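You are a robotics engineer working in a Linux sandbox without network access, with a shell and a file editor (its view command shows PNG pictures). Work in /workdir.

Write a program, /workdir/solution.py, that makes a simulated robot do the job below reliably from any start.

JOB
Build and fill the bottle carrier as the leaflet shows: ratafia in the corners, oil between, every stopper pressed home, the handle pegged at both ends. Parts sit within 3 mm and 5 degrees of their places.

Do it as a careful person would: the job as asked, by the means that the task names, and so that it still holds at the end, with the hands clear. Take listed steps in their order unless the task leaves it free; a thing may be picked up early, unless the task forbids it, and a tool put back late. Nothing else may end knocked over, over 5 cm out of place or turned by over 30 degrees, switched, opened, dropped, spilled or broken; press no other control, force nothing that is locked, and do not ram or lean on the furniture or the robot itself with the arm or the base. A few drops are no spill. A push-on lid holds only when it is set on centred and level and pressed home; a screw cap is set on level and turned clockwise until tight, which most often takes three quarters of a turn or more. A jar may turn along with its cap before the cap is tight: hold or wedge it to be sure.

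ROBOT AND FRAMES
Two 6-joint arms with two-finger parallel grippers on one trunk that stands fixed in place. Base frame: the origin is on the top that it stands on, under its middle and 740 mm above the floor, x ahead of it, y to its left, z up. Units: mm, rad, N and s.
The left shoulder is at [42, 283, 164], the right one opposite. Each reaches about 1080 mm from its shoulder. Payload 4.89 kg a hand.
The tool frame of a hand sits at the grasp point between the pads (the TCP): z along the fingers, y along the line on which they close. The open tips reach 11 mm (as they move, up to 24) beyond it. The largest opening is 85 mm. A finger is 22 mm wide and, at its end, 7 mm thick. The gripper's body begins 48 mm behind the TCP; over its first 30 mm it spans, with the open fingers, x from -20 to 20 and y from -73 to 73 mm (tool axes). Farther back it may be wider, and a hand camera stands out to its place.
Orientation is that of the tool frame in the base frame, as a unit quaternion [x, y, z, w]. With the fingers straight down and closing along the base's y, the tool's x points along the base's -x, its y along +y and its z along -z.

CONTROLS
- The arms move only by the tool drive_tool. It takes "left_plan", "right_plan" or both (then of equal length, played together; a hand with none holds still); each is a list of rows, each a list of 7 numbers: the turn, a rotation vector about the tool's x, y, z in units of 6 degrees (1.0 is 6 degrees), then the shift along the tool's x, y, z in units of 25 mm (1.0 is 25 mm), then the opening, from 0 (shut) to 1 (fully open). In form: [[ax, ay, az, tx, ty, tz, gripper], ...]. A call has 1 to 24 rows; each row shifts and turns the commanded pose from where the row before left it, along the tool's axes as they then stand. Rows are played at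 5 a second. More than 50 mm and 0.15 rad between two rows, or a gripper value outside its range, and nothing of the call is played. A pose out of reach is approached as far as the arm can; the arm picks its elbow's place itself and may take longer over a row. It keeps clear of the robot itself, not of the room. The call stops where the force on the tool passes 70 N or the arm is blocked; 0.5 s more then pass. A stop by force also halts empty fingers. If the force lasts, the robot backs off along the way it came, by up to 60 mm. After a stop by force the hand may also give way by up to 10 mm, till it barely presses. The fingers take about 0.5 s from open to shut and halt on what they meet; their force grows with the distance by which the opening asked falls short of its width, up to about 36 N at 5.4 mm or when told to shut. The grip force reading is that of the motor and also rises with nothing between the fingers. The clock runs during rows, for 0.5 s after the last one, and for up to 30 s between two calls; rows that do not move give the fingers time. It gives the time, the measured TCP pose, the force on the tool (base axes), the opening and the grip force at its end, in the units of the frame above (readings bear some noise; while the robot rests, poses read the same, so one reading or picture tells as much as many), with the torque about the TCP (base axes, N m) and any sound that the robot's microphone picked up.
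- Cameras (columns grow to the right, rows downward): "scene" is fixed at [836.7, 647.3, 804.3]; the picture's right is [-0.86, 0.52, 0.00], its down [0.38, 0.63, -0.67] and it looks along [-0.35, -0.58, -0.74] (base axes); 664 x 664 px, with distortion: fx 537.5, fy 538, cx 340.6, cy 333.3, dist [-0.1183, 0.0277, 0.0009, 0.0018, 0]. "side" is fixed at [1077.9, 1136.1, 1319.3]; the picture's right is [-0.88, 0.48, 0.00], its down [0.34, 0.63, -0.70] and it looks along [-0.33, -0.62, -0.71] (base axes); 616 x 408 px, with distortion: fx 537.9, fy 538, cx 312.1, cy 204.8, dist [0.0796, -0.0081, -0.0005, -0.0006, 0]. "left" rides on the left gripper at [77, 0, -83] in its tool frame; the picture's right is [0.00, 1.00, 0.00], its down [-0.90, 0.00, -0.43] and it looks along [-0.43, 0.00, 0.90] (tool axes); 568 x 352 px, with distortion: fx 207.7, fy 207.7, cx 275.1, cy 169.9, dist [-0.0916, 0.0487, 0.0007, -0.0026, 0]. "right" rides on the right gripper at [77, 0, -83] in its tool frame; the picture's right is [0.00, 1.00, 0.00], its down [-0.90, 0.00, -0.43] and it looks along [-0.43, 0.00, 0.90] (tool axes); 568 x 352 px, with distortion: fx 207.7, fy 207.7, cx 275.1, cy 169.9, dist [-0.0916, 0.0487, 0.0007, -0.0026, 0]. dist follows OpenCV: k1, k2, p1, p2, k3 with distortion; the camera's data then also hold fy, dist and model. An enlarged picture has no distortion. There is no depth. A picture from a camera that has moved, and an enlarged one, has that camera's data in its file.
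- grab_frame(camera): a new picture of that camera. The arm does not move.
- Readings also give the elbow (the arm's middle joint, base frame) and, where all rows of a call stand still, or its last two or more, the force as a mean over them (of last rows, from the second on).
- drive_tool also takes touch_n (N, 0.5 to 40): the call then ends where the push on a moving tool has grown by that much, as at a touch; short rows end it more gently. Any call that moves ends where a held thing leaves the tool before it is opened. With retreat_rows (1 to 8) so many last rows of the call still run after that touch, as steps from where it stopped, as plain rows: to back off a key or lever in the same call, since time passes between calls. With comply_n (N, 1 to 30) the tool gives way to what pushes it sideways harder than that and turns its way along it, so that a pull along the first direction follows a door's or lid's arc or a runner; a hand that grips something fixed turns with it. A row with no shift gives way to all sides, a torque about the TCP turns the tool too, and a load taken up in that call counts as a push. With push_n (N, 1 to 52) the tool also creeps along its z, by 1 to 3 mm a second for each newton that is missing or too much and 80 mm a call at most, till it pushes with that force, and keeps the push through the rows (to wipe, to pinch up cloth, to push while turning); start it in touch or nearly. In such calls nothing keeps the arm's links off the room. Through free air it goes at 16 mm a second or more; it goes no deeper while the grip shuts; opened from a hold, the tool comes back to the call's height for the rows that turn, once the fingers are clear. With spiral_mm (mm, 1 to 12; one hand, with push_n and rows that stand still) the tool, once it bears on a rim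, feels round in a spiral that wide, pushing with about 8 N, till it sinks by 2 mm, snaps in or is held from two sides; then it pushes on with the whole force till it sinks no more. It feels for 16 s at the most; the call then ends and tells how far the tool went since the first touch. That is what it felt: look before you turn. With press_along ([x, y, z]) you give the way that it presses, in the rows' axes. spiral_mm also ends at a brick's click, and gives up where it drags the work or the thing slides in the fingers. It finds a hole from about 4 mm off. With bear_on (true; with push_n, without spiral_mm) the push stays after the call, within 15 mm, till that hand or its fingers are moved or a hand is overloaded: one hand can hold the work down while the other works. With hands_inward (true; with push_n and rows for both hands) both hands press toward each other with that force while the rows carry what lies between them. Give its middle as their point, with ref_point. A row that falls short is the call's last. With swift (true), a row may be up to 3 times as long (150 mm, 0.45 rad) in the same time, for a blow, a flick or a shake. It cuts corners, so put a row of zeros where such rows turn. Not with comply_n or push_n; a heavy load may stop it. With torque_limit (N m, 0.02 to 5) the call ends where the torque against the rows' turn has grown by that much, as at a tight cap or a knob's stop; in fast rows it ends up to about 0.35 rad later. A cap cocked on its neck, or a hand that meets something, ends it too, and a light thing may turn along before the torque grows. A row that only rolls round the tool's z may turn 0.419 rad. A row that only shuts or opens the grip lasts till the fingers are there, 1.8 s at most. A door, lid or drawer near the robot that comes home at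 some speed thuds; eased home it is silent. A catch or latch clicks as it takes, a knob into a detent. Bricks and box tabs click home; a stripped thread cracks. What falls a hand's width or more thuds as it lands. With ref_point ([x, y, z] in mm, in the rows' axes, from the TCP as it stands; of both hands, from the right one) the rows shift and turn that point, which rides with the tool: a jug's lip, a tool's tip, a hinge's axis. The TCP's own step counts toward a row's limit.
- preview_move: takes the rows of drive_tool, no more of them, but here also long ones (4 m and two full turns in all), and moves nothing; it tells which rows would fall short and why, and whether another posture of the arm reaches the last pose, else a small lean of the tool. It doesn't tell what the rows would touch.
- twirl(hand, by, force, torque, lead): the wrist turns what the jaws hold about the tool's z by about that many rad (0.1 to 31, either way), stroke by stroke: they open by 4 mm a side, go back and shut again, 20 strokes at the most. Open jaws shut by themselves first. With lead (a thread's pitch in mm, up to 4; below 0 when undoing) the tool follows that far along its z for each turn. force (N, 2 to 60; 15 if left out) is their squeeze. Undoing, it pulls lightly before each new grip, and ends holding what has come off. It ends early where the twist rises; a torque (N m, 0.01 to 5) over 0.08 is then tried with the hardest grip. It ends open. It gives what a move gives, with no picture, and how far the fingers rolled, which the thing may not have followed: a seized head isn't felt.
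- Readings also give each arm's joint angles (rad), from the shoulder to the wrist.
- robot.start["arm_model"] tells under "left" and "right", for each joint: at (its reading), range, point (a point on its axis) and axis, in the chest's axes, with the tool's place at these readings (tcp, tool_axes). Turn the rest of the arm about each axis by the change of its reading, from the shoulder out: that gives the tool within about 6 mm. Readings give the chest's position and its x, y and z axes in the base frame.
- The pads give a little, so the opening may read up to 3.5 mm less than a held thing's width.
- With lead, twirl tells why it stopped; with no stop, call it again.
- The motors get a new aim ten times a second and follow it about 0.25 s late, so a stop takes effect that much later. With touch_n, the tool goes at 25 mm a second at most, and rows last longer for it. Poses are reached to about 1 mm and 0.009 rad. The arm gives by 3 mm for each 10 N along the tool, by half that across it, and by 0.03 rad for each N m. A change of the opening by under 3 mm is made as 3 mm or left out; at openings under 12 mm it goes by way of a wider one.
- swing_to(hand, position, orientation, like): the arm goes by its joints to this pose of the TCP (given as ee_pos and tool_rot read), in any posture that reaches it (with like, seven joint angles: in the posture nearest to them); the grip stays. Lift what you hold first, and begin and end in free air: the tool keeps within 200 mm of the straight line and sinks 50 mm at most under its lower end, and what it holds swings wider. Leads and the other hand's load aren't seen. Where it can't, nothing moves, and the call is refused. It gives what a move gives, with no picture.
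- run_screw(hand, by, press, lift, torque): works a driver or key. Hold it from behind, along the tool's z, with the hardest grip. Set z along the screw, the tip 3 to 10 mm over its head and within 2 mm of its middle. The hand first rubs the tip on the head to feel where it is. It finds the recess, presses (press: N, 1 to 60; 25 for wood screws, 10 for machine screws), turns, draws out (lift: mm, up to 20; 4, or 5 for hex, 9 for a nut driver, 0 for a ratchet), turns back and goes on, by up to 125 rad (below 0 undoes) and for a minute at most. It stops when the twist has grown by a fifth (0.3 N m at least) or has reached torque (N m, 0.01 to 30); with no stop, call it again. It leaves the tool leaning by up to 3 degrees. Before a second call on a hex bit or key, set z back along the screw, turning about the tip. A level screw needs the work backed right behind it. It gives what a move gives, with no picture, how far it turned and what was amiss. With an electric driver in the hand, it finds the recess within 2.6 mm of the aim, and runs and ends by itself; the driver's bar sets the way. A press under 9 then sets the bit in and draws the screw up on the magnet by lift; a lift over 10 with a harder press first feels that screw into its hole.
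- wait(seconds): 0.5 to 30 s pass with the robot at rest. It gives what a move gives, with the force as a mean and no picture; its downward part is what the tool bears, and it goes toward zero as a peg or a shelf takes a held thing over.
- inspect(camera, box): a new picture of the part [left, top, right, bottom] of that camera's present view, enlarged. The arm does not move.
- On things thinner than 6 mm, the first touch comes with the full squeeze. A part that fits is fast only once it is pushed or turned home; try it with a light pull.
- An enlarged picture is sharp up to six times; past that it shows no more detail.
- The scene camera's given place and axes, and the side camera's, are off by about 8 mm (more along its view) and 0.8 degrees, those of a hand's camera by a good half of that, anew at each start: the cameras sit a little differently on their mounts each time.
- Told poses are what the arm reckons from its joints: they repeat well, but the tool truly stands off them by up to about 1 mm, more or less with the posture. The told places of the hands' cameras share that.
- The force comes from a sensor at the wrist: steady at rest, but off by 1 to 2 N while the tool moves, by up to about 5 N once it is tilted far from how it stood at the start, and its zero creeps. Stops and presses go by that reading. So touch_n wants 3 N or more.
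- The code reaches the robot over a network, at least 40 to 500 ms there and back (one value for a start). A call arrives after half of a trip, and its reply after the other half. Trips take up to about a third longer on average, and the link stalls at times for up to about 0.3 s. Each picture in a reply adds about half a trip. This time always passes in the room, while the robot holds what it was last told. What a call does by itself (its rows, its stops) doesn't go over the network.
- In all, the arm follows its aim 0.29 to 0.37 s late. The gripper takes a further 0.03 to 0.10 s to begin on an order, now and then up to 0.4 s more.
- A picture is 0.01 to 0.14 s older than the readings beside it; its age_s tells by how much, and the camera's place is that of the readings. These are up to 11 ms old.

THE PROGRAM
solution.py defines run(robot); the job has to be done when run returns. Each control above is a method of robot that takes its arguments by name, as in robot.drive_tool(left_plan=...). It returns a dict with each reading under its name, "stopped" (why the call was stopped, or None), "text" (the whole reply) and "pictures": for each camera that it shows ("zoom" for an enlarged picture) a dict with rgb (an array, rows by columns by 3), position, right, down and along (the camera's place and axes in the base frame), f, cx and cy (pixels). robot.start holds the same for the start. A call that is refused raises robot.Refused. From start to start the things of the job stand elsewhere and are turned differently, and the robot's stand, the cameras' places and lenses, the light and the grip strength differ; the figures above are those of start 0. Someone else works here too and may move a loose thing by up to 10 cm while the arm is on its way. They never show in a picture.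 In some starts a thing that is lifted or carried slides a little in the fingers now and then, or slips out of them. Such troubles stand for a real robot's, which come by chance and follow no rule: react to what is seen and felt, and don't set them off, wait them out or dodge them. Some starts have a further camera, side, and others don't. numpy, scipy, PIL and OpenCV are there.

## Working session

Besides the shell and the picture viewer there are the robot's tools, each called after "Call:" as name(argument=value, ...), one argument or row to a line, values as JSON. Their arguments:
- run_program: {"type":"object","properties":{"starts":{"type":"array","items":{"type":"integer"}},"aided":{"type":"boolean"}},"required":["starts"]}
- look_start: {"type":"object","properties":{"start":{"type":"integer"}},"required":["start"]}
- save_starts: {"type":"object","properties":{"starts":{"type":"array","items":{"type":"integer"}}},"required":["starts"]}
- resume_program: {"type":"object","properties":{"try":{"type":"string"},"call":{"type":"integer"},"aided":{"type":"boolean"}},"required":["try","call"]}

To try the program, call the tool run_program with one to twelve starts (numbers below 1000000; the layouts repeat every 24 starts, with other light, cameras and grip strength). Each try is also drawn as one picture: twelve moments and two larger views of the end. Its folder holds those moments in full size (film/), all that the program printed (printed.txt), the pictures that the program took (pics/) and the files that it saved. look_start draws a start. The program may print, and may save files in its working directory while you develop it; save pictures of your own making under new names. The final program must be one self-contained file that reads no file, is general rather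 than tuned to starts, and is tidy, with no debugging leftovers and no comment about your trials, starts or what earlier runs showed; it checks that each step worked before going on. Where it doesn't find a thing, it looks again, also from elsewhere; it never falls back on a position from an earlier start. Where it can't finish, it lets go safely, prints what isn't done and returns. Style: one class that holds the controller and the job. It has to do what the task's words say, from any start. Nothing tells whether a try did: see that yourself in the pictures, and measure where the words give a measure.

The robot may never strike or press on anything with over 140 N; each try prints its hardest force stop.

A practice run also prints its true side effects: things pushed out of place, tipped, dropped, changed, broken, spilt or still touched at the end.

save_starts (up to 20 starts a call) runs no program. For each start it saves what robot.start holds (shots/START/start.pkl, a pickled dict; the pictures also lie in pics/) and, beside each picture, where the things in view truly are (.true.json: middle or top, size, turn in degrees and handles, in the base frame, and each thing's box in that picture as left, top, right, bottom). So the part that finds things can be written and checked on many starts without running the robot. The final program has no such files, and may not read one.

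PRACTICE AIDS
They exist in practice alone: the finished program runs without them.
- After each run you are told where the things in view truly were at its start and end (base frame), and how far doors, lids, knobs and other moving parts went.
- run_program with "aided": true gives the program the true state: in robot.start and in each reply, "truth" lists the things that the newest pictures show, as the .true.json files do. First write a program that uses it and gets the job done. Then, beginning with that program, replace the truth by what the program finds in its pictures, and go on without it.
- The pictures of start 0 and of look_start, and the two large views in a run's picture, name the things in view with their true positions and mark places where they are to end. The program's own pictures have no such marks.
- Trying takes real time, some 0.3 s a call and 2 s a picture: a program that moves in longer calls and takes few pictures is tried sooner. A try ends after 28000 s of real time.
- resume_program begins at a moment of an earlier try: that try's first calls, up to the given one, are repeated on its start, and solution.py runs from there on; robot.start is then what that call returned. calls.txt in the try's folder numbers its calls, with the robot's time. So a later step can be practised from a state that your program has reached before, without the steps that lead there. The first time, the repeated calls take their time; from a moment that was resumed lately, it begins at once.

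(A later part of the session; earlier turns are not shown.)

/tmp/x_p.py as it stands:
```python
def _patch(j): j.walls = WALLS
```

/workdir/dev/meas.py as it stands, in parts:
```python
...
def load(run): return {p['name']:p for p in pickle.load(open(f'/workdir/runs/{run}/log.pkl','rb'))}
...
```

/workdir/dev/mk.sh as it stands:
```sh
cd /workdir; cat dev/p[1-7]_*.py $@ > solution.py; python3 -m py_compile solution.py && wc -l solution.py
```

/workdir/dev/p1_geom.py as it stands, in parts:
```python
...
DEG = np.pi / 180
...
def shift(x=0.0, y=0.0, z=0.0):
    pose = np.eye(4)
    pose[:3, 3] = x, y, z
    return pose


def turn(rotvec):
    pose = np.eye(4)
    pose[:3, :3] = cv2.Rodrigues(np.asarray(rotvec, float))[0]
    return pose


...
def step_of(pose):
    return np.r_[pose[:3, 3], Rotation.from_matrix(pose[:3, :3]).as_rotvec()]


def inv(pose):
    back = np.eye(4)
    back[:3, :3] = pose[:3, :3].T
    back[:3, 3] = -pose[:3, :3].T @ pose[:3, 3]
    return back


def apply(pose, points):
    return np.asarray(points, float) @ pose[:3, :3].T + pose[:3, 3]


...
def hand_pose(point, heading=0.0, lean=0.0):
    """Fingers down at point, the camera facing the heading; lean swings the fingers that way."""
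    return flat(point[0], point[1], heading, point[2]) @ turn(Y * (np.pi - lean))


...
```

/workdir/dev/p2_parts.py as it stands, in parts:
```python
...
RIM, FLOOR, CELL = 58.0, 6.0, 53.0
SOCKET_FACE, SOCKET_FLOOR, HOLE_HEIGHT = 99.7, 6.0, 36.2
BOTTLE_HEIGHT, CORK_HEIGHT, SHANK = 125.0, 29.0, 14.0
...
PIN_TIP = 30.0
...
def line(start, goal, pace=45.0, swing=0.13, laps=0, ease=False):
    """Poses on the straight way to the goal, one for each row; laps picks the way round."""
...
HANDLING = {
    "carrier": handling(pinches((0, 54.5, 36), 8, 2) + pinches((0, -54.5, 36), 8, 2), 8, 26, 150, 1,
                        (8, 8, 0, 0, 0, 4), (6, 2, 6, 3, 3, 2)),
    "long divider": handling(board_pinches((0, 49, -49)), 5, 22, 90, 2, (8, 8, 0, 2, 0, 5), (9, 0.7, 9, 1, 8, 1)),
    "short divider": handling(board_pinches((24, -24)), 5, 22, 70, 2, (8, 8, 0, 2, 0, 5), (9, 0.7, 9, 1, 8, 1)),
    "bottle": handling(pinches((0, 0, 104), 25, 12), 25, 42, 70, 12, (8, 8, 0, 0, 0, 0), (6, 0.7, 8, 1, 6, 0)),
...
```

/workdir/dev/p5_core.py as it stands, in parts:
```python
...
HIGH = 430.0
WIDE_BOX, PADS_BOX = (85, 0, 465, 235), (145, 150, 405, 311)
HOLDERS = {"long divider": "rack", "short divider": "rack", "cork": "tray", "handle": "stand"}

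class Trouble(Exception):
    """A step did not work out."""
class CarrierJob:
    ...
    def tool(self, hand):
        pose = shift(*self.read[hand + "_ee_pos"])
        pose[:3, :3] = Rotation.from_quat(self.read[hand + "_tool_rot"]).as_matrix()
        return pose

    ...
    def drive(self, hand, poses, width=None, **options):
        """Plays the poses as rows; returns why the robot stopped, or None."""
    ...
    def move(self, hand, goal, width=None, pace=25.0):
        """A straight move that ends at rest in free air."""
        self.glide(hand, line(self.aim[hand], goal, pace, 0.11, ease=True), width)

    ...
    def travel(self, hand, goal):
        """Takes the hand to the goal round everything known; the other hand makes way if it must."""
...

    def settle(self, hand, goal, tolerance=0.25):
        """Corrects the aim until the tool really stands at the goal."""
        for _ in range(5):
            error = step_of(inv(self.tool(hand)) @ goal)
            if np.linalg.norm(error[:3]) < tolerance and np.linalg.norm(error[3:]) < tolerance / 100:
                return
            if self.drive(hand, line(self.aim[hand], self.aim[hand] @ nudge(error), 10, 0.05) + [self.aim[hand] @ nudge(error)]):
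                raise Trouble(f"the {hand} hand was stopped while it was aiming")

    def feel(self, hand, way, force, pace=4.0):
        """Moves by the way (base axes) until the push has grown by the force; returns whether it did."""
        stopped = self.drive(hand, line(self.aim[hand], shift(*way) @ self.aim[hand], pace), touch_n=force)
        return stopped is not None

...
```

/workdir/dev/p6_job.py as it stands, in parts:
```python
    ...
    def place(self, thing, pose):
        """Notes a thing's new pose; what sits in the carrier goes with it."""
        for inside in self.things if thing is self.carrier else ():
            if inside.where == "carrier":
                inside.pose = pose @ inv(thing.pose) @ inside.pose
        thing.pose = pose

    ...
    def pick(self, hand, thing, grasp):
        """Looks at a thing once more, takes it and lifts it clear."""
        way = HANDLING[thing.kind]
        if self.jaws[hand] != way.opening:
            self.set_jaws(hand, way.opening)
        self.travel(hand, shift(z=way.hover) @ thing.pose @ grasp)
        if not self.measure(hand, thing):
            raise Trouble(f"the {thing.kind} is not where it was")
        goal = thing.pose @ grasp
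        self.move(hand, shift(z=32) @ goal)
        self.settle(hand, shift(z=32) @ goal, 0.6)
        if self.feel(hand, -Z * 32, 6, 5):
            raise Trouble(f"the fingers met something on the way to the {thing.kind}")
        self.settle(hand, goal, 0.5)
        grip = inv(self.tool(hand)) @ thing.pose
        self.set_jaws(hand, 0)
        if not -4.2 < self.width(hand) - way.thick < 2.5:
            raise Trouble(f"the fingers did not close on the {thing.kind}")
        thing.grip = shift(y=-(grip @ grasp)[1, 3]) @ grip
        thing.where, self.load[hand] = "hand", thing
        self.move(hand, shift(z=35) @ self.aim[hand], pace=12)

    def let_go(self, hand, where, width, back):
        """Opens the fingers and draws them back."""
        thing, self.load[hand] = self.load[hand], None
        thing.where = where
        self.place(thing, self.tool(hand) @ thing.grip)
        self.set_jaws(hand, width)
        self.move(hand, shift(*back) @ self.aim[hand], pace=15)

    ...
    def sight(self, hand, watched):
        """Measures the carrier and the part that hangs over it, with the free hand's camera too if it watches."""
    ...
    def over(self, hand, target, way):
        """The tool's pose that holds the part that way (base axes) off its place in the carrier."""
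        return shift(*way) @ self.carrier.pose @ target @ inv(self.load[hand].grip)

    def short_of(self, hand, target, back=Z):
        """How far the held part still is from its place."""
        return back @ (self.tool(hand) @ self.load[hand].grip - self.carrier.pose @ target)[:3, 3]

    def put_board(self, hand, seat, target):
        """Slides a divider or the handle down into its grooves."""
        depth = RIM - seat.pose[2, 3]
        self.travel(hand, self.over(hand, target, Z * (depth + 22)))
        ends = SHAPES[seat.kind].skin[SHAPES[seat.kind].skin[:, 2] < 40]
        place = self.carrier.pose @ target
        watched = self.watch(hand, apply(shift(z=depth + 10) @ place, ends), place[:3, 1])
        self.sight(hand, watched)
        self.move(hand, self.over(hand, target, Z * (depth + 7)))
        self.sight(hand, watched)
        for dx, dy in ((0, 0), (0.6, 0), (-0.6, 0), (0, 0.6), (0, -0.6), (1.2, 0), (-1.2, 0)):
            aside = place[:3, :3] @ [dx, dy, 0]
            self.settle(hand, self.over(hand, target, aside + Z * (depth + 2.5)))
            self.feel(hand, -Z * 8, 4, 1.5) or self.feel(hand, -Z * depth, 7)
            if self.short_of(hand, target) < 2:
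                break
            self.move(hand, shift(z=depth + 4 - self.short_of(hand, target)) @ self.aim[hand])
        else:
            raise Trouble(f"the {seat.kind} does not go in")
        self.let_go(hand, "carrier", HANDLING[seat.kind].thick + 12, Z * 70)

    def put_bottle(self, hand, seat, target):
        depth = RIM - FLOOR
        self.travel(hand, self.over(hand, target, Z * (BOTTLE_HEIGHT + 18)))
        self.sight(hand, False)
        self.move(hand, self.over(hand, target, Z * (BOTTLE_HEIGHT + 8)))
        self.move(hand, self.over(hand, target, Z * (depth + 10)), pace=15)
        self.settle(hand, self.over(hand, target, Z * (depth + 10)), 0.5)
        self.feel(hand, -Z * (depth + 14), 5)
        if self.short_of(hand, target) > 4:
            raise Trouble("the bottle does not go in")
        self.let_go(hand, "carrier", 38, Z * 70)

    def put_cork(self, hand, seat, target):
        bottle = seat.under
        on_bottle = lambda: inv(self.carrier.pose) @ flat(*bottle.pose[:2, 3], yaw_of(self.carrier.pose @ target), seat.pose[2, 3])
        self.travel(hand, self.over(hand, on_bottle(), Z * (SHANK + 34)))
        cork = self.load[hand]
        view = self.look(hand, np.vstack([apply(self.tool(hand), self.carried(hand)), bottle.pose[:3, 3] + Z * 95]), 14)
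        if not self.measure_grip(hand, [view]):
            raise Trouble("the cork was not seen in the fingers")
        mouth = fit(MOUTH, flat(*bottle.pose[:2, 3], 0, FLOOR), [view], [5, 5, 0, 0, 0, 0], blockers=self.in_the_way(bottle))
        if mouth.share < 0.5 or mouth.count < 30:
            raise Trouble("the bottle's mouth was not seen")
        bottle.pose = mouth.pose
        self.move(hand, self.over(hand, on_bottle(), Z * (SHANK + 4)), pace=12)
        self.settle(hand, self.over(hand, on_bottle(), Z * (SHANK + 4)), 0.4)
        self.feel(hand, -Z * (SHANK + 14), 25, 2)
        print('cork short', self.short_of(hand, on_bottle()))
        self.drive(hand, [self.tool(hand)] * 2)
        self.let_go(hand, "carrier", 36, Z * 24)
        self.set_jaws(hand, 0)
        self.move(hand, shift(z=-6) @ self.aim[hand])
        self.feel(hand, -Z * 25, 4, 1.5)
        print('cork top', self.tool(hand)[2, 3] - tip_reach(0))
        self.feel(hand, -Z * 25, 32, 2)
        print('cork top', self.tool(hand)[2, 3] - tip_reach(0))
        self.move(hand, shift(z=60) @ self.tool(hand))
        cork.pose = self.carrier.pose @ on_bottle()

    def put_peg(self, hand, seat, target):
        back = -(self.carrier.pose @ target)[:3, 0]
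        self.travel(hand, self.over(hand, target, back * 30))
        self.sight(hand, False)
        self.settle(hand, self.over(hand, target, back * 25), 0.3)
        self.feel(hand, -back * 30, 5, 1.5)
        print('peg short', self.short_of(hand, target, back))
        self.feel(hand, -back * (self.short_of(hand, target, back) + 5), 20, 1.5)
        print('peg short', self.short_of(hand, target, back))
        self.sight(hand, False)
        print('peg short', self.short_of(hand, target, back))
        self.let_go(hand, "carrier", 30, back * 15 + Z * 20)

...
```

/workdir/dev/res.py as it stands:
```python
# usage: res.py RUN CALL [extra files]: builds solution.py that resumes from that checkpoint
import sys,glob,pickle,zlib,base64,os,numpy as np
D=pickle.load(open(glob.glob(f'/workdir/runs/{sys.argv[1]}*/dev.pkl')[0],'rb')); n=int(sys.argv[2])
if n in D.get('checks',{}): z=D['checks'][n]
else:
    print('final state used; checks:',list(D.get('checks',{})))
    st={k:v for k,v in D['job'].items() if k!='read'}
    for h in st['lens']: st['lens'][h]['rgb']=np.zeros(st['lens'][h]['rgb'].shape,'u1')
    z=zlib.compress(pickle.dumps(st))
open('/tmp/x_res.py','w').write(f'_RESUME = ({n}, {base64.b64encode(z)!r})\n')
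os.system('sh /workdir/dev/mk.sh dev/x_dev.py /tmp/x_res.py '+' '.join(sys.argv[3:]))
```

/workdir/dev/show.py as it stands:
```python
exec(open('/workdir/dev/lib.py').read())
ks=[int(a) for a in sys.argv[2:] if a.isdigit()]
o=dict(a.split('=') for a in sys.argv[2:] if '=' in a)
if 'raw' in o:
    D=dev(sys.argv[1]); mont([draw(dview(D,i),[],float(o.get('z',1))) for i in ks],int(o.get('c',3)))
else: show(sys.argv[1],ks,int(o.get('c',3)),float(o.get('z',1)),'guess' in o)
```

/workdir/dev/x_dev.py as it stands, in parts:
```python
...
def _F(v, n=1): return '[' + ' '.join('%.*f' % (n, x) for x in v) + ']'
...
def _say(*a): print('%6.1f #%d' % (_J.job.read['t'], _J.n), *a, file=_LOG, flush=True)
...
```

Call:
resume_program(
  try="013_start3",
  call=426,
)

```text
start 3: the program ran to its end; ended at 1076 s after 65 calls; force stops 0; side effects: bc handle is still touched; picture: runs/016_start3/film.png
truly, at the start (base frame, mm): wooden bottle carrier middle [438.0, 37.0, 29.0], turned 93.0 degrees; long divider middle [365.0, -185.0, 37.0], turned 83.0 degrees; short divider middle [454.0, -196.0, 37.0], turned 83.0 degrees; short divider middle [410.0, -190.0, 37.0], turned 83.0 degrees; small ratafia bottle middle [584.0, -93.0, 63.0], turned -86.0 degrees; small oil bottle middle [519.0, -201.0, 63.0], turned 101.0 degrees; small ratafia bottle middle [532.0, -291.0, 63.0], turned 94.0 degrees; small ratafia bottle middle [498.0, 220.0, 63.0], turned 105.0 degrees; small oil bottle middle [480.0, 348.0, 63.0], turned 89.0 degrees; small ratafia bottle middle [611.0, 246.0, 63.0], turned 83.0 degrees; carrier handle middle [464.0, 475.0, 100.0], turned 178.0 degrees; handle peg middle [615.0, 45.0, 9.0], turned -90.0 degrees; handle peg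 middle [559.0, 111.0, 9.0], turned -84.0 degrees; cork stopper middle [368.0, 191.0, 21.0], turned 75.0 degrees; cork stopper middle [381.0, 237.0, 21.0], turned 75.0 degrees; cork stopper middle [393.0, 284.0, 21.0], turned 75.0 degrees
truly, at the end (base frame, mm): wooden bottle carrier middle [437.0, 38.0, 29.0], turned 92.0 degrees; long divider middle [437.0, 38.0, 31.0], turned 92.0 degrees; short divider middle [437.0, 12.0, 31.0], turned 2.0 degrees; short divider middle [435.0, 65.0, 31.0], turned -178.0 degrees; small ratafia bottle middle [466.0, -15.0, 69.0], turned -143.0 degrees; small oil bottle middle [463.0, 40.0, 69.0], turned 133.0 degrees; small ratafia bottle middle [414.0, -15.0, 69.0], turned 157.0 degrees; small ratafia bottle middle [462.0, 93.0, 69.0], turned 108.0 degrees; small oil bottle middle [412.0, 36.0, 69.0], turned 61.0 degrees; small ratafia bottle middle [409.0, 89.0, 69.0], turned 25.0 degrees; carrier handle middle [437.0, 36.0, 150.0], turned 92.0 degrees; handle peg middle [615.0, 45.0, 9.0], turned -90.0 degrees; handle peg middle [559.0, 111.0, 9.0], turned -84.0 degrees; cork stopper middle [414.0, -15.0, 132.0], turned 70.0 degrees; cork stopper middle [462.0, 93.0, 132.0], turned -59.0 degrees; cork stopper middle [412.0, 36.0, 132.0], turned 141.0 degrees
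le "solution.py", line 1448, in new
    r = old(s, *a, **k)
  File "solution.py", line 1398, in fill
    {"bottle": self.put_bottle, "cork": self.put_cork, "peg": self.put_peg}.get(seat.kind, self.put_board)(hand, seat, target)
    ~~~~~~~~~~~~~~~~~~~~~~~~~~~~~~~~~~~~~~~~~~~~~~~~~~~~~~~~~~~~~~~~~~~~~~~~~~~~~~~~~~~~~~~~~~~~~~~~~~~~~~^^^^^^^^^^^^^^^^^^^^
  File "solution.py", line 1330, in put_board
    raise Trouble(f"the {seat.kind} does not go in")
<run_path>.Trouble: the handle does not go in
```

```bash
cd /workdir; cut -c1-230 runs/016_start3/log.txt | head -50; python3 dev/show.py 016 3 5 c=2 z=1.5
```

```text
 958.9 #426 CHECK
 978.1 #431   drive right {} w 85.0 -> 85.2 (562.0 -13.1 286.2|-20.1 t30.2) F [-1.5 -2.4 -2.9]  
 978.1 #431   watch True (562.0 -13.1 286.2|-20.1 t30.2)
 978.1 #433   fit0 carrier [0] sh 0.98 n 222 d [-0.5 -0.4 0.0] [0.0 0.0 0.1] (436.9 37.9 0.0|92.3 t0.0)
 978.1 #434   fit1 carrier [2] sh 0.66 n 215 d [0.3 -0.0 0.4] [0.0 -0.0 -0.0] (436.9 38.3 0.4|92.3 t0.0)
 978.1 #434   fit2 handle [1, 2] sh 0.88 n 252 d [-0.3 0.2 -0.3] [-0.0 0.0 0.1] (436.4 38.3 79.1|92.4 t0.0)
 982.3 #437   fit3 carrier [3] sh 0.96 n 209 d [0.0 0.1 0.0] [0.0 0.0 -0.1] (436.7 38.0 0.0|92.3 t0.0)
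 982.3 #438   fit4 carrier [5] sh 0.61 n 194 d [0.3 -0.1 0.3] [0.0 -0.0 0.1] (436.8 38.3 0.3|92.3 t0.0)
 982.3 #438   fit5 handle [4, 5] sh 0.92 n 269 d [0.1 -0.2 0.4] [-0.1 -0.0 -0.0] (436.7 38.1 65.2|92.4 t0.1)
 991.4 #443   settle [0.1 -0.9 0.1][-0.0 0.5 -0.2][-0.5 -0.5 -0.3][0.1 0.7 0.5] [0.82 -0.31 0.26] [-0.26 0.30 0.09]
 993.4 #444   drive left {'touch_n': 4} w None -> 17.7 (437.0 38.6 233.7|92.3 t0.5) F [0.2 1.7 -1.4] stopped in row 6 (left hand): the force on the tool changed by as much as was asked; the c 
 993.4 #444   short 49.67
 993.4 #444   short 49.67
1002.3 #450   settle [0.2 0.2 0.4][0.2 0.2 0.4][-0.6 -0.6 -0.9][0.3 0.3 -0.0] [0.29 0.24 -0.03] [0.16 -0.09 0.09]
1004.5 #451   drive left {'touch_n': 4} w None -> 17.7 (436.5 39.2 231.6|92.3 t0.3) F [0.1 1.1 0.3]  
1007.9 #452   drive left {'touch_n': 7} w None -> 17.7 (436.7 38.9 189.8|92.3 t0.4) F [0.2 2.1 0.5] stopped in row 13 (left hand): the force on the tool changed by as much as was asked; the  
1007.9 #452   short 5.76
1007.9 #452   short 5.76
1017.2 #458   settle [-0.2 -0.2 0.3][-0.2 -0.2 0.2][0.5 0.7 -0.0][-0.1 -0.3 -0.2] [-0.19 -0.23 -0.53] [0.15 0.23 -0.23]
1019.4 #459   drive left {'touch_n': 4} w None -> 17.7 (436.6 38.8 230.5|91.9 t0.3) F [-0.9 1.9 -0.7]  
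1022.8 #460   drive left {'touch_n': 7} w None -> 18.0 (437.0 38.8 189.9|91.9 t0.3) F [0.1 1.2 0.5] stopped in row 13 (left hand): the force on the tool changed by as much as was asked; the  
1022.8 #460   short 5.87
1022.8 #460   short 5.87
1032.0 #466   settle [0.2 0.7 -0.7][-0.6 0.1 1.0][0.3 -1.0 -0.4][0.5 0.8 0.3] [-0.41 -0.26 -0.04] [-0.00 -0.26 -0.23]
1034.2 #467   drive left {'touch_n': 4} w None -> 17.7 (436.4 39.0 230.5|91.9 t0.1) F [-0.3 1.5 0.1]  
1037.6 #468   drive left {'touch_n': 7} w None -> 17.7 (436.9 38.7 190.1|91.9 t0.0) F [-0.2 1.4 0.0] stopped in row 13 (left hand): the force on the tool changed by as much as was asked; the  
1037.6 #468   short 6.07
1037.6 #468   short 6.07
1046.6 #474   settle [0.2 0.6 -0.7][0.4 -0.7 -0.0][-0.1 -0.3 0.8][-0.3 0.8 -0.7] [0.24 -0.23 -0.03] [0.16 -0.09 0.25]
1048.7 #475   drive left {'touch_n': 4} w None -> 17.7 (437.3 38.7 230.8|92.3 t0.3) F [-0.4 1.8 -0.4]  
1052.1 #476   drive left {'touch_n': 7} w None -> 17.7 (437.6 38.4 189.9|92.3 t0.2) F [0.1 2.2 0.9] stopped in row 13 (left hand): the force on the tool changed by as much as was asked; the  
1052.1 #476   short 5.87
1052.1 #476   short 5.87
1061.3 #482   settle [-0.1 -0.5 -0.1][-0.8 -0.1 0.5][0.9 0.0 0.4][-0.5 -0.3 -1.1] [-0.02 0.42 0.66] [-0.65 -0.11 0.25]
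1063.0 #483   drive left {'touch_n': 4} w None -> 17.7 (436.2 40.0 235.9|92.4 t0.9) F [-0.7 1.3 0.3] stopped in row 4 (left hand): the force on the tool changed by as much as was asked; the c 
1063.0 #483   short 51.88
1063.0 #483   short 51.88
1071.9 #489   settle [0.1 0.2 0.1][0.1 0.2 -0.1][0.1 0.2 -0.1][-0.8 -0.7 -0.1] [0.82 -0.36 0.17] [0.07 -0.01 0.25]
1073.7 #490   drive left {'touch_n': 4} w None -> 17.7 (437.0 37.3 235.0|92.4 t0.1) F [-0.4 2.6 -0.3] stopped in row 5 (left hand): the force on the tool changed by as much as was asked; the c 
1073.7 #490   short 50.96
1073.7 #490   short 50.96
1075.7 #491 Traceback (most recent call last):
  File "solution.py", line 1479, in run
    j.work()
    ~~~~~~^^
  File "solution.py", line 1408, in work
    self.fill(seat)
    ~~~~~~~~~^^^^^^
  File "solution.py", line 1448, in new
    r = old(s, *a, **k)
```

View /tmp/m.png

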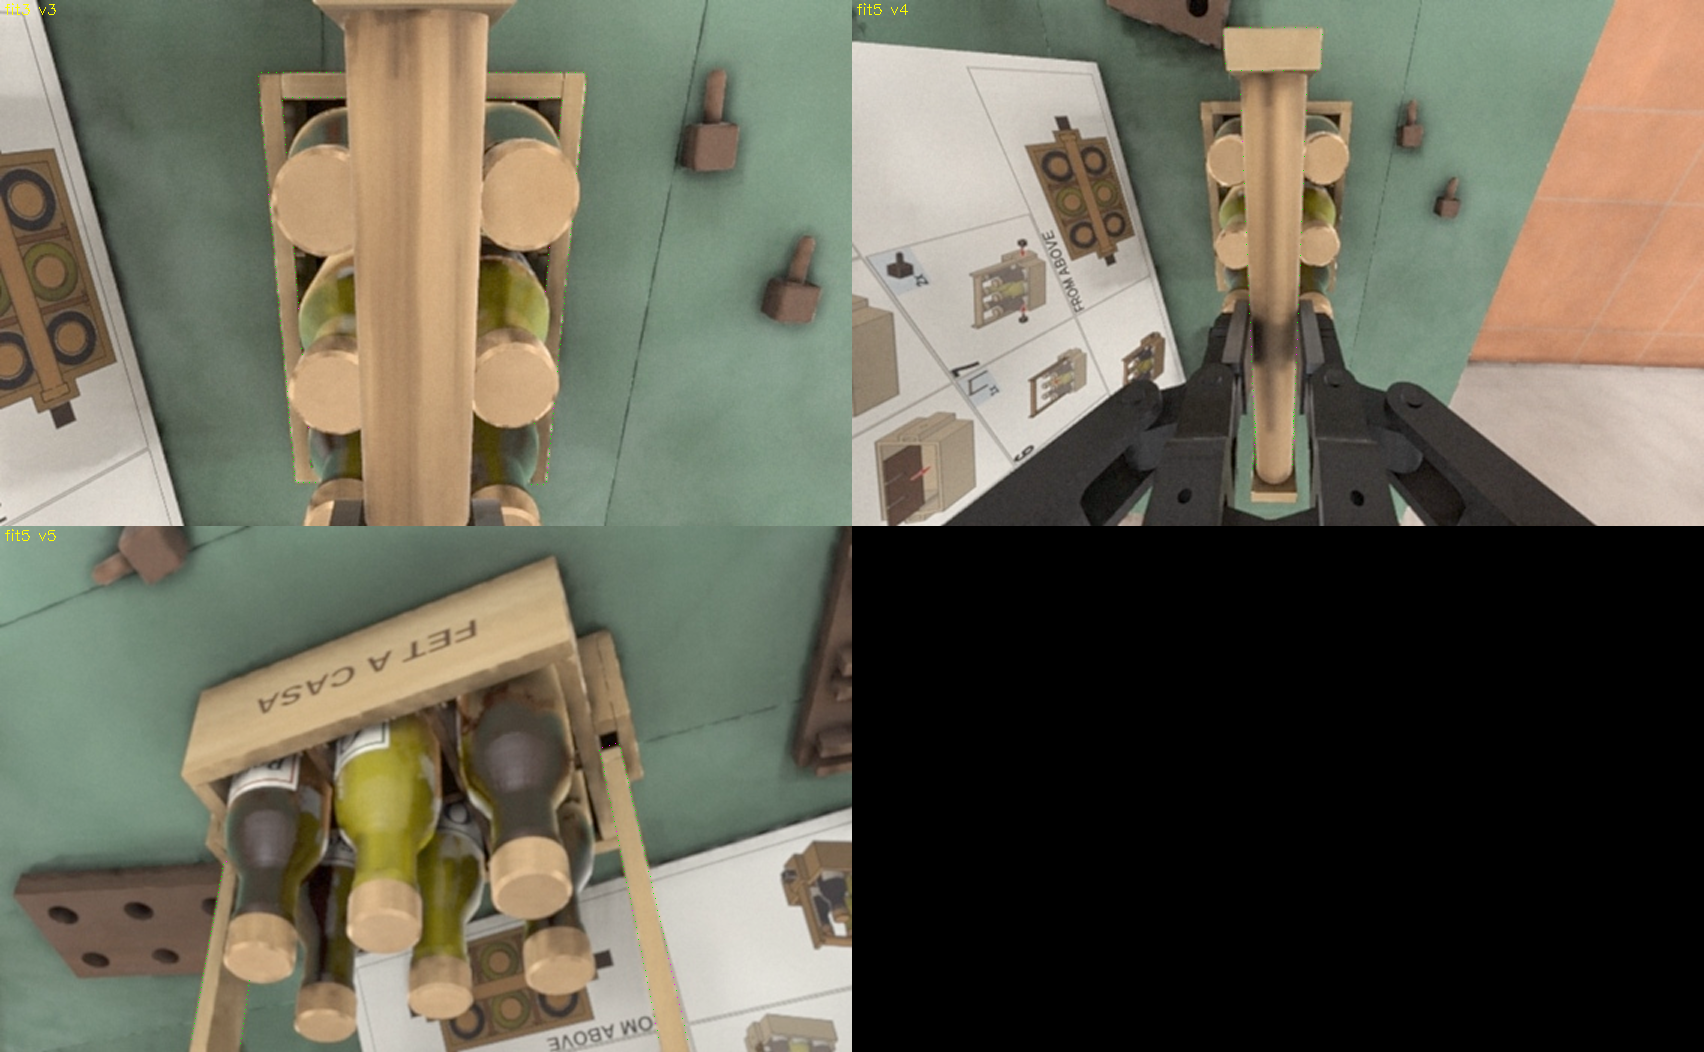

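```bash
cd /workdir; sed -i 's/SOCKET_FACE, SOCKET_FLOOR, HOLE_HEIGHT = 99.7, 6.0, 36.2/SOCKET_FACE, SOCKET_FLOOR, HOLE_HEIGHT = 99.7, 12.0, 36.2/' dev/p2_parts.py; cat > /tmp/x_fine.py <<'E'

def _work(self):
    h = 'left'
    self.move(h, shift(z=HIGH - self.aim[h][2, 3]) @ self.aim[h])
    self.move('right', hand_pose([500, -300, 400]))
    G = hand_pose([500, 60, 330], 100 * DEG)
    self.travel(h, G)
    def rep(tag): _say(tag, 'aim', _F((self.aim[h] - G)[:3, 3], 2), 'got', _F((self.tool(h) - G)[:3, 3], 2), _F(step_of(inv(G) @ self.tool(h))[3:] / DEG, 2), self.read[h + '_joint angles'])
    rep('start')
    for d in [X * .25] * 8 + [-X * .25] * 10 + [Y * .25] * 8 + [-Y * .25] * 8:
        self.drive(h, [shift(*d) @ self.aim[h]] * 2); rep('step')
    for name, off in (('up', Z * 8), ('diag', np.array([6, 6, 8.]))):
        for dx in (0, 0, 0, .3, .6, .9, .6, .3, 0):
            A = shift(dx, dx) @ G
            self.drive(h, [shift(*off) @ A] * 2 + [A] * 2); rep(name)
    for dx in (0, 0, 0, .3, .6, .9, .6, .3, 0):
        A = shift(dx, dx) @ G
        self.drive(h, [shift(*np.array([4, 4, 4.]) * s) @ A for s in (1, -.7, .5, -.35, .25, -.15, .1, 0, 0)]); rep('dither')
    for dx in (0, 0, 0, .3, .6, .9, .6, .3, 0):
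        A = shift(dx, dx) @ G
        self.drive(h, [shift(4, 4, 8) @ A @ turn([.02, .02, .02])] * 2 + [A] * 2); rep('full')
    for k in range(3):
        self.read = self.robot.wait(seconds=1); rep('wait')
CarrierJob.work = _work
E
sh dev/mk.sh dev/x_dev.py /tmp/x_fine.py
```

```text
1506 solution.py
```

Call:
run_program(
  starts=[3],
)

```text
start 3: the program ran to its end; ended at 136 s after 76 calls; force stops 0; side effects: none; picture: runs/017_start3/film.png
truly, at the start (base frame, mm): wooden bottle carrier middle [438.0, 37.0, 29.0], turned 93.0 degrees; long divider middle [365.0, -185.0, 37.0], turned 83.0 degrees; short divider middle [454.0, -196.0, 37.0], turned 83.0 degrees; short divider middle [410.0, -190.0, 37.0], turned 83.0 degrees; small ratafia bottle middle [584.0, -93.0, 63.0], turned -86.0 degrees; small oil bottle middle [519.0, -201.0, 63.0], turned 101.0 degrees; small ratafia bottle middle [532.0, -291.0, 63.0], turned 94.0 degrees; small ratafia bottle middle [498.0, 220.0, 63.0], turned 105.0 degrees; small oil bottle middle [480.0, 348.0, 63.0], turned 89.0 degrees; small ratafia bottle middle [611.0, 246.0, 63.0], turned 83.0 degrees; carrier handle middle [464.0, 475.0, 100.0], turned 178.0 degrees; handle peg middle [615.0, 45.0, 9.0], turned -90.0 degrees; handle peg middle [559.0, 111.0, 9.0], turned -84.0 degrees; cork stopper middle [368.0, 191.0, 21.0], turned 75.0 degrees; cork stopper middle [381.0, 237.0, 21.0], turned 75.0 degrees; cork stopper middle [393.0, 284.0, 21.0], turned 75.0 degrees
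truly, at the end (base frame, mm): wooden bottle carrier middle [438.0, 37.0, 29.0], turned 93.0 degrees; long divider middle [365.0, -185.0, 37.0], turned 83.0 degrees; short divider middle [454.0, -196.0, 37.0], turned 83.0 degrees; short divider middle [410.0, -190.0, 37.0], turned 83.0 degrees; small ratafia bottle middle [584.0, -93.0, 63.0], turned -86.0 degrees; small oil bottle middle [519.0, -201.0, 63.0], turned 101.0 degrees; small ratafia bottle middle [532.0, -291.0, 63.0], turned 94.0 degrees; small ratafia bottle middle [498.0, 220.0, 63.0], turned 105.0 degrees; small oil bottle middle [480.0, 348.0, 63.0], turned 89.0 degrees; small ratafia bottle middle [611.0, 246.0, 63.0], turned 83.0 degrees; carrier handle middle [464.0, 475.0, 100.0], turned 178.0 degrees; handle peg middle [615.0, 45.0, 9.0], turned -90.0 degrees; handle peg middle [559.0, 111.0, 9.0], turned -84.0 degrees; cork stopper middle [368.0, 191.0, 21.0], turned 75.0 degrees; cork stopper middle [381.0, 237.0, 21.0], turned 75.0 degrees; cork stopper middle [393.0, 284.0, 21.0], turned 75.0 degrees
```

```bash
cd /workdir; cut -c8-200 runs/017_start3/log.txt
```

```text
#3 start aim [0.06 -0.15 0.03] got [0.20 -0.50 0.10] [-0.18 0.15 0.02] [0.447, 0.147, 0.0, 1.456, 1.599, 1.567, 2.192]
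#4 step aim [0.31 -0.15 0.03] got [0.20 -0.40 0.10] [-0.18 0.15 0.10] [0.447, 0.145, 0.0, 1.456, 1.599, 1.567, 2.19]
#5 step aim [0.56 -0.15 0.03] got [0.20 -0.40 0.10] [-0.18 0.15 0.10] [0.447, 0.145, 0.0, 1.456, 1.599, 1.567, 2.19]
#6 step aim [0.81 -0.15 0.03] got [1.00 -0.10 0.10] [-0.18 0.15 0.02] [0.445, 0.147, 0.0, 1.456, 1.599, 1.567, 2.19]
#7 step aim [1.06 -0.15 0.03] got [1.00 -0.10 0.10] [-0.18 0.15 0.10] [0.445, 0.147, 0.0, 1.456, 1.599, 1.567, 2.19]
#8 step aim [1.31 -0.15 0.03] got [1.00 -0.10 0.10] [-0.18 0.15 0.10] [0.445, 0.147, 0.0, 1.456, 1.599, 1.567, 2.19]
#9 step aim [1.56 -0.15 0.03] got [1.00 -0.10 0.10] [-0.18 0.15 0.10] [0.445, 0.147, 0.0, 1.456, 1.599, 1.567, 2.19]
#10 step aim [1.81 -0.15 0.03] got [1.00 -0.10 0.20] [-0.18 0.15 0.10] [0.445, 0.147, 0.0, 1.456, 1.599, 1.567, 2.19]
#11 step aim [2.06 -0.15 0.03] got [1.80 0.80 0.30] [-0.18 0.15 0.10] [0.443, 0.147, 0.0, 1.456, 1.599, 1.567, 2.189]
#12 step aim [1.81 -0.15 0.03] got [1.70 0.80 0.30] [-0.18 0.15 0.10] [0.443, 0.147, 0.0, 1.456, 1.599, 1.567, 2.189]
#13 step aim [1.56 -0.15 0.03] got [1.70 0.80 0.30] [-0.18 0.15 0.10] [0.443, 0.147, 0.0, 1.456, 1.599, 1.567, 2.189]
#14 step aim [1.31 -0.15 0.03] got [0.90 0.10 0.00] [-0.18 0.15 0.10] [0.445, 0.147, 0.0, 1.456, 1.599, 1.567, 2.19]
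#15 step aim [1.06 -0.15 0.03] got [0.90 0.10 0.00] [-0.18 0.15 0.10] [0.445, 0.147, 0.0, 1.456, 1.599, 1.567, 2.19]
#16 step aim [0.81 -0.15 0.03] got [0.90 0.10 0.00] [-0.18 0.15 0.10] [0.445, 0.147, 0.0, 1.456, 1.599, 1.567, 2.19]
#17 step aim [0.56 -0.15 0.03] got [0.90 0.10 0.00] [-0.18 0.15 0.10] [0.445, 0.147, 0.0, 1.456, 1.599, 1.567, 2.19]
#18 step aim [0.31 -0.15 0.03] got [0.90 0.10 0.00] [-0.18 0.15 0.10] [0.445, 0.147, 0.0, 1.456, 1.599, 1.567, 2.19]
#19 step aim [0.06 -0.15 0.03] got [0.90 0.10 0.00] [-0.18 0.15 0.10] [0.445, 0.147, 0.0, 1.456, 1.599, 1.567, 2.19]
#20 step aim [-0.19 -0.15 0.03] got [0.30 -0.60 -0.10] [-0.18 0.15 0.10] [0.447, 0.145, 0.0, 1.456, 1.599, 1.567, 2.192]
#21 step aim [-0.44 -0.15 0.03] got [0.30 -0.60 -0.10] [-0.18 0.15 0.10] [0.447, 0.145, 0.0, 1.456, 1.599, 1.567, 2.192]
#22 step aim [-0.44 0.10 0.03] got [-0.40 0.10 0.20] [-0.18 0.15 0.10] [0.447, 0.143, 0.0, 1.459, 1.6, 1.567, 2.19]
#23 step aim [-0.44 0.35 0.03] got [-0.40 0.10 0.20] [-0.18 0.15 0.10] [0.447, 0.143, 0.0, 1.459, 1.6, 1.567, 2.19]
#24 step aim [-0.44 0.60 0.03] got [-0.40 0.10 0.20] [-0.18 0.15 0.10] [0.447, 0.143, 0.0, 1.459, 1.6, 1.567, 2.19]
#25 step aim [-0.44 0.85 0.03] got [-0.40 0.10 0.20] [-0.18 0.15 0.10] [0.447, 0.143, 0.0, 1.459, 1.6, 1.567, 2.19]
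#26 step aim [-0.44 1.10 0.03] got [-0.40 0.10 0.20] [-0.18 0.15 0.10] [0.447, 0.143, 0.0, 1.459, 1.6, 1.567, 2.19]
#27 step aim [-0.44 1.35 0.03] got [-0.40 1.60 0.20] [-0.18 0.15 0.02] [0.443, 0.141, 0.0, 1.461, 1.6, 1.567, 2.189]
#28 step aim [-0.44 1.60 0.03] got [-0.40 1.60 0.20] [-0.18 0.15 0.10] [0.445, 0.141, 0.0, 1.461, 1.6, 1.567, 2.189]
#29 step aim [-0.44 1.85 0.03] got [-0.40 1.60 0.20] [-0.18 0.15 0.10] [0.445, 0.141, 0.0, 1.461, 1.6, 1.567, 2.189]
#30 step aim [-0.44 1.60 0.03] got [-0.40 1.60 0.20] [-0.18 0.15 0.10] [0.445, 0.141, 0.0, 1.461, 1.6, 1.567, 2.189]
#31 step aim [-0.44 1.35 0.03] got [-0.40 1.60 0.20] [-0.18 0.15 0.10] [0.445, 0.141, 0.0, 1.461, 1.6, 1.567, 2.189]
#32 step aim [-0.44 1.10 0.03] got [-0.40 1.60 0.20] [-0.18 0.15 0.10] [0.445, 0.141, 0.0, 1.461, 1.6, 1.567, 2.189]
#33 step aim [-0.44 0.85 0.03] got [0.30 0.80 0.00] [-0.18 0.15 0.10] [0.445, 0.143, 0.0, 1.459, 1.6, 1.567, 2.189]
#34 step aim [-0.44 0.60 0.03] got [0.30 0.80 0.10] [-0.18 0.15 0.10] [0.445, 0.143, 0.0, 1.459, 1.6, 1.567, 2.189]
#35 step aim [-0.44 0.35 0.03] got [-0.60 0.00 0.00] [-0.18 0.15 0.10] [0.447, 0.143, 0.0, 1.459, 1.6, 1.567, 2.19]
#36 step aim [-0.44 0.10 0.03] got [-0.50 0.00 0.00] [-0.18 0.15 0.10] [0.447, 0.143, 0.0, 1.459, 1.6, 1.567, 2.19]
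#37 step aim [-0.44 -0.15 0.03] got [-0.50 0.00 0.00] [-0.18 0.15 0.10] [0.447, 0.143, 0.0, 1.459, 1.6, 1.567, 2.19]
#38 up aim [0.00 0.00 0.00] got [0.60 -0.40 0.20] [-0.18 0.15 0.10] [0.447, 0.145, 0.0, 1.456, 1.599, 1.567, 2.19]
#39 up aim [0.00 0.00 0.00] got [0.40 -0.40 0.10] [-0.18 0.15 0.10] [0.447, 0.145, 0.0, 1.456, 1.599, 1.567, 2.19]
#40 up aim [0.00 0.00 0.00] got [0.30 -0.40 -0.20] [-0.18 0.15 0.10] [0.447, 0.145, 0.0, 1.457, 1.6, 1.567, 2.19]
#41 up aim [0.30 0.30 0.00] got [0.70 0.60 0.70] [-0.18 0.15 0.10] [0.445, 0.145, 0.0, 1.456, 1.597, 1.567, 2.189]
#42 up aim [0.60 0.60 0.00] got [0.60 0.60 0.30] [-0.18 0.15 0.10] [0.445, 0.145, 0.0, 1.456, 1.599, 1.567, 2.189]
#43 up aim [0.90 0.90 0.00] got [1.10 1.00 0.10] [-0.18 0.15 0.02] [0.443, 0.145, 0.0, 1.457, 1.599, 1.567, 2.189]
#44 up aim [0.60 0.60 0.00] got [0.90 1.00 0.10] [-0.18 0.15 0.10] [0.445, 0.145, 0.0, 1.457, 1.599, 1.567, 2.189]
#45 up aim [0.30 0.30 0.00] got [0.50 0.30 0.40] [-0.18 0.15 0.10] [0.445, 0.145, 0.0, 1.456, 1.599, 1.567, 2.19]
#46 up aim [0.00 0.00 0.00] got [0.50 0.30 0.20] [-0.18 0.15 0.10] [0.445, 0.145, 0.0, 1.457, 1.599, 1.567, 2.19]
#47 diag aim [0.00 0.00 0.00] got [0.50 0.00 0.20] [-0.18 0.15 0.10] [0.445, 0.145, 0.0, 1.457, 1.599, 1.567, 2.19]
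#48 diag aim [0.00 0.00 0.00] got [0.50 0.10 0.20] [-0.18 0.15 0.10] [0.445, 0.145, 0.0, 1.457, 1.599, 1.567, 2.19]
#49 diag aim [0.00 0.00 0.00] got [0.10 -0.30 0.30] [-0.18 0.15 0.10] [0.447, 0.145, 0.0, 1.456, 1.599, 1.567, 2.19]
#50 diag aim [0.30 0.30 0.00] got [0.50 -0.30 0.40] [-0.18 0.15 0.10] [0.447, 0.145, 0.0, 1.456, 1.599, 1.567, 2.19]
#51 diag aim [0.60 0.60 0.00] got [0.60 0.50 0.30] [-0.18 0.15 0.10] [0.445, 0.145, 0.0, 1.456, 1.599, 1.567, 2.189]
#52 diag aim [0.90 0.90 0.00] got [1.30 1.10 0.10] [-0.18 0.15 0.10] [0.443, 0.145, 0.0, 1.457, 1.599, 1.567, 2.189]
#53 diag aim [0.60 0.60 0.00] got [0.90 0.70 0.30] [-0.18 0.15 0.10] [0.445, 0.145, 0.0, 1.456, 1.599, 1.567, 2.189]
#54 diag aim [0.30 0.30 0.00] got [0.10 0.00 0.10] [-0.18 0.15 0.10] [0.447, 0.145, 0.0, 1.457, 1.599, 1.567, 2.19]
#55 diag aim [0.00 0.00 0.00] got [-0.20 -0.10 -0.10] [-0.18 0.15 0.10] [0.447, 0.143, 0.0, 1.459, 1.6, 1.567, 2.19]
#56 dither aim [0.00 0.00 0.00] got [0.40 -0.20 0.60] [-0.18 0.15 0.10] [0.447, 0.145, 0.0, 1.456, 1.599, 1.567, 2.19]
#57 dither aim [0.00 0.00 0.00] got [0.50 -0.10 -0.10] [-0.18 0.15 0.10] [0.447, 0.145, 0.0, 1.457, 1.6, 1.567, 2.19]
#58 dither aim [0.00 0.00 0.00] got [0.20 -0.40 0.40] [-0.18 0.15 0.10] [0.447, 0.145, 0.0, 1.456, 1.599, 1.567, 2.19]
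#59 dither aim [0.30 0.30 0.00] got [0.60 -0.10 0.30] [-0.18 0.15 0.10] [0.447, 0.145, 0.0, 1.456, 1.599, 1.567, 2.19]
#60 dither aim [0.60 0.60 0.00] got [0.80 0.30 0.20] [-0.18 0.15 0.10] [0.445, 0.145, 0.0, 1.456, 1.599, 1.567, 2.19]
#61 dither aim [0.90 0.90 0.00] got [1.00 0.50 -0.10] [-0.18 0.15 0.10] [0.445, 0.145, 0.0, 1.456, 1.6, 1.567, 2.189]
#62 dither aim [0.60 0.60 0.00] got [0.70 0.20 0.10] [-0.18 0.15 0.10] [0.445, 0.145, 0.0, 1.456, 1.599, 1.567, 2.19]
#63 dither aim [0.30 0.30 0.00] got [0.70 0.10 0.50] [-0.18 0.15 0.10] [0.445, 0.145, 0.0, 1.456, 1.599, 1.567, 2.19]
#64 dither aim [0.00 0.00 0.00] got [0.70 -0.60 0.50] [-0.18 0.15 0.10] [0.447, 0.147, 0.0, 1.454, 1.599, 1.567, 2.19]
#65 full aim [0.00 0.00 0.00] got [0.80 -0.60 0.30] [-0.09 0.07 0.02] [0.447, 0.147, 0.0, 1.456, 1.6, 1.569, 2.192]
#66 full aim [0.00 0.00 0.00] got [0.40 -1.00 0.20] [-0.00 0.00 -0.14] [0.449, 0.145, 0.0, 1.456, 1.602, 1.571, 2.196]
#67 full aim [0.00 0.00 0.00] got [0.30 -1.10 0.10] [-0.16 -0.01 -0.14] [0.449, 0.145, 0.0, 1.456, 1.602, 1.571, 2.196]
#68 full aim [0.30 0.30 0.00] got [0.70 -0.80 0.30] [-0.16 -0.01 -0.14] [0.449, 0.147, 0.0, 1.456, 1.6, 1.569, 2.196]
#69 full aim [0.60 0.60 0.00] got [1.60 -0.20 0.50] [-0.16 -0.01 0.02] [0.447, 0.147, 0.0, 1.454, 1.6, 1.571, 2.194]
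#70 full aim [0.90 0.90 0.00] got [1.90 0.00 0.30] [-0.07 -0.09 -0.14] [0.447, 0.148, 0.0, 1.452, 1.597, 1.571, 2.194]
#71 full aim [0.60 0.60 0.00] got [1.30 -0.40 0.30] [0.00 0.00 0.02] [0.449, 0.147, 0.0, 1.456, 1.6, 1.571, 2.192]
#72 full aim [0.30 0.30 0.00] got [1.20 -0.50 0.00] [-0.16 -0.01 0.02] [0.449, 0.147, 0.0, 1.456, 1.6, 1.571, 2.192]
#73 full aim [0.00 0.00 0.00] got [0.40 -1.10 0.10] [-0.16 -0.01 0.02] [0.449, 0.147, 0.0, 1.454, 1.599, 1.569, 2.194]
#74 wait aim [0.00 0.00 0.00] got [0.50 -1.10 0.10] [-0.16 -0.01 0.02] [0.449, 0.147, 0.0, 1.454, 1.599, 1.569, 2.194]
#75 wait aim [0.00 0.00 0.00] got [0.50 -1.10 0.10] [-0.16 -0.01 0.02] [0.449, 0.147, 0.0, 1.454, 1.599, 1.569, 2.194]
#76 wait aim [0.00 0.00 0.00] got [0.50 -1.10 0.10] [-0.16 -0.01 0.02] [0.449, 0.147, 0.0, 1.454, 1.599, 1.569, 2.194]
```

```bash
cd /workdir; python3 - <<'E'
p='dev/p5_core.py'; s=open(p).read()
a=s.index("    def settle(self"); b=s.index("    def feel(self")
s=s[:a]+'''    def settle(self, hand, goal, tolerance=0.6, tip=(0, 0, 0), back=Z):
        """Corrects the aim until a point of the tool really stands as it would at the goal.

        The joints stick on small steps, so each correction comes in anew from a little way back.
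        """
        for _ in range(4):
            miss = apply(goal, tip) - apply(self.tool(hand), tip)
            twist = step_of(inv(self.tool(hand)) @ goal)[3:]
            twist *= abs(twist) > np.array([0.45, 0.45, 0.22]) * DEG
            if np.linalg.norm(miss - 0.7 * back * (back @ miss)) < tolerance and not twist.any():
                return
            gain = 1.0 if np.linalg.norm(miss) > 1.5 else 0.7
            aim = shift(*miss * gain) @ self.aim[hand] @ shift(*tip) @ turn(twist * 0.8) @ shift(*-np.array(tip))
            if self.drive(hand, line(self.aim[hand], shift(*back * 5) @ aim, 10, 0.05) + [shift(*back * 2) @ aim, aim, aim]):
                raise Trouble(f"the {hand} hand was stopped while it was aiming")

'''+s[b:]
open(p,'w').write(s)
p='dev/p6_job.py'; s=open(p).read()
a=s.index("        self.sight(hand, watched)\n        self.move(hand, self.over(hand, target, Z * (depth + 7)))"); b=s.index('''        self.let_go(hand, "carrier", HANDLING[seat.kind].thick + 12''')
s=s[:a]+'''        self.sight(hand, watched)
        for attempt, (dx, dy) in enumerate(PECKS):
            if attempt % 5 == 0:
                self.move(hand, self.over(hand, target, Z * (depth + 7)))
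                self.sight(hand, watched)
            goal = self.over(hand, target, place[:3, :3] @ [dx, dy, depth + 2.5])
            self.move(hand, goal, pace=6)
            self.settle(hand, goal, 0.4, self.load[hand].grip[:3, 3])
            self.feel(hand, -Z * 8, 4, 1.5) or self.feel(hand, -Z * depth, 8)
            if self.short_of(hand, target) < 2:
                break
            self.move(hand, shift(z=depth + 4 - self.short_of(hand, target)) @ self.aim[hand], pace=10)
        else:
            raise Trouble(f"the {seat.kind} does not go in")
'''+s[b:]
s=s.replace("self.settle(hand, shift(z=32) @ goal, 0.6)","self.settle(hand, shift(z=32) @ goal, 0.8)")
s=s.replace("        self.settle(hand, goal, 0.5)\n        grip","        self.settle(hand, goal, 0.8)\n        grip")
s=s.replace("Z * (depth + 10)), 0.5)","Z * (depth + 10)), 0.7, self.load[hand].grip[:3, 3])")
s=s.replace("Z * (SHANK + 4)), 0.4)","Z * (SHANK + 4)), 0.5, cork.grip[:3, 3])")
s=s.replace("        self.settle(hand, self.over(hand, target, back * 25), 0.3)\n","        self.move(hand, self.over(hand, target, back * 25), pace=6)\n        self.settle(hand, self.over(hand, target, back * 25), 0.3, apply(self.load[hand].grip, X * PIN_TIP), back)\n")
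open(p,'w').write(s)
p='dev/p5_core.py'; s=open(p).read()
s=s.replace('''HOLDERS = {''','''PECKS = [(0, 0), (0, 0), (0.5, 0), (-0.5, 0), (0, 0.5), (0, 0), (0, -0.5), (0.9, 0.4), (-0.9, -0.4), (-0.4, 0.9),
         (0, 0), (0.4, -0.9), (1.4, 0), (-1.4, 0), (0, 1.3), (0, -1.3)]
HOLDERS = {''')
open(p,'w').write(s)
E
python3 dev/res.py 013 426 /tmp/x_p.py
```

```text
1496 solution.py
```

Call:
resume_program(
  try="013_start3",
  call=426,
)

```text
start 3: the program ran to its end; ended at 1075 s after 48 calls; force stops 0; side effects: none; picture: runs/018_start3/film.png
truly, at the start (base frame, mm): wooden bottle carrier middle [438.0, 37.0, 29.0], turned 93.0 degrees; long divider middle [365.0, -185.0, 37.0], turned 83.0 degrees; short divider middle [454.0, -196.0, 37.0], turned 83.0 degrees; short divider middle [410.0, -190.0, 37.0], turned 83.0 degrees; small ratafia bottle middle [584.0, -93.0, 63.0], turned -86.0 degrees; small oil bottle middle [519.0, -201.0, 63.0], turned 101.0 degrees; small ratafia bottle middle [532.0, -291.0, 63.0], turned 94.0 degrees; small ratafia bottle middle [498.0, 220.0, 63.0], turned 105.0 degrees; small oil bottle middle [480.0, 348.0, 63.0], turned 89.0 degrees; small ratafia bottle middle [611.0, 246.0, 63.0], turned 83.0 degrees; carrier handle middle [464.0, 475.0, 100.0], turned 178.0 degrees; handle peg middle [615.0, 45.0, 9.0], turned -90.0 degrees; handle peg middle [559.0, 111.0, 9.0], turned -84.0 degrees; cork stopper middle [368.0, 191.0, 21.0], turned 75.0 degrees; cork stopper middle [381.0, 237.0, 21.0], turned 75.0 degrees; cork stopper middle [393.0, 284.0, 21.0], turned 75.0 degrees
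truly, at the end (base frame, mm): wooden bottle carrier middle [437.0, 38.0, 29.0], turned 92.0 degrees; long divider middle [437.0, 38.0, 31.0], turned 92.0 degrees; short divider middle [437.0, 12.0, 31.0], turned 2.0 degrees; short divider middle [435.0, 65.0, 31.0], turned -178.0 degrees; small ratafia bottle middle [466.0, -15.0, 69.0], turned -143.0 degrees; small oil bottle middle [464.0, 40.0, 69.0], turned 133.0 degrees; small ratafia bottle middle [414.0, -15.0, 69.0], turned 157.0 degrees; small ratafia bottle middle [462.0, 93.0, 69.0], turned 108.0 degrees; small oil bottle middle [412.0, 36.0, 69.0], turned 61.0 degrees; small ratafia bottle middle [410.0, 89.0, 69.0], turned 25.0 degrees; carrier handle middle [437.0, 38.0, 100.0], turned 92.0 degrees; handle peg middle [433.0, 139.0, 35.0], turned 92.0 degrees; handle peg middle [604.0, 32.0, 9.0], turned -96.0 degrees; cork stopper middle [414.0, -15.0, 132.0], turned 70.0 degrees; cork stopper middle [462.0, 93.0, 132.0], turned -59.0 degrees; cork stopper middle [412.0, 36.0, 132.0], turned 141.0 degrees
peg short 13.223088793747031
peg short -3.315823557069484
peg short -2.204367621370108
 1420, in work
    self.fill(seat)
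    ~~~~~~~~~^^^^^^
  File "solution.py", line 1460, in new
    r = old(s, *a, **k)
  File "solution.py", line 1407, in fill
    self.pick(*choice)
    ~~~~~~~~~^^^^^^^^^
  File "solution.py", line 1460, in new
    r = old(s, *a, **k)
  File "solution.py", line 1460, in new
    r = old(s, *a, **k)
  File "solution.py", line 1260, in pick
    raise Trouble(f"the fingers did not close on the {thing.kind}")
<run_path>.Trouble: the fingers did not close on the peg
```

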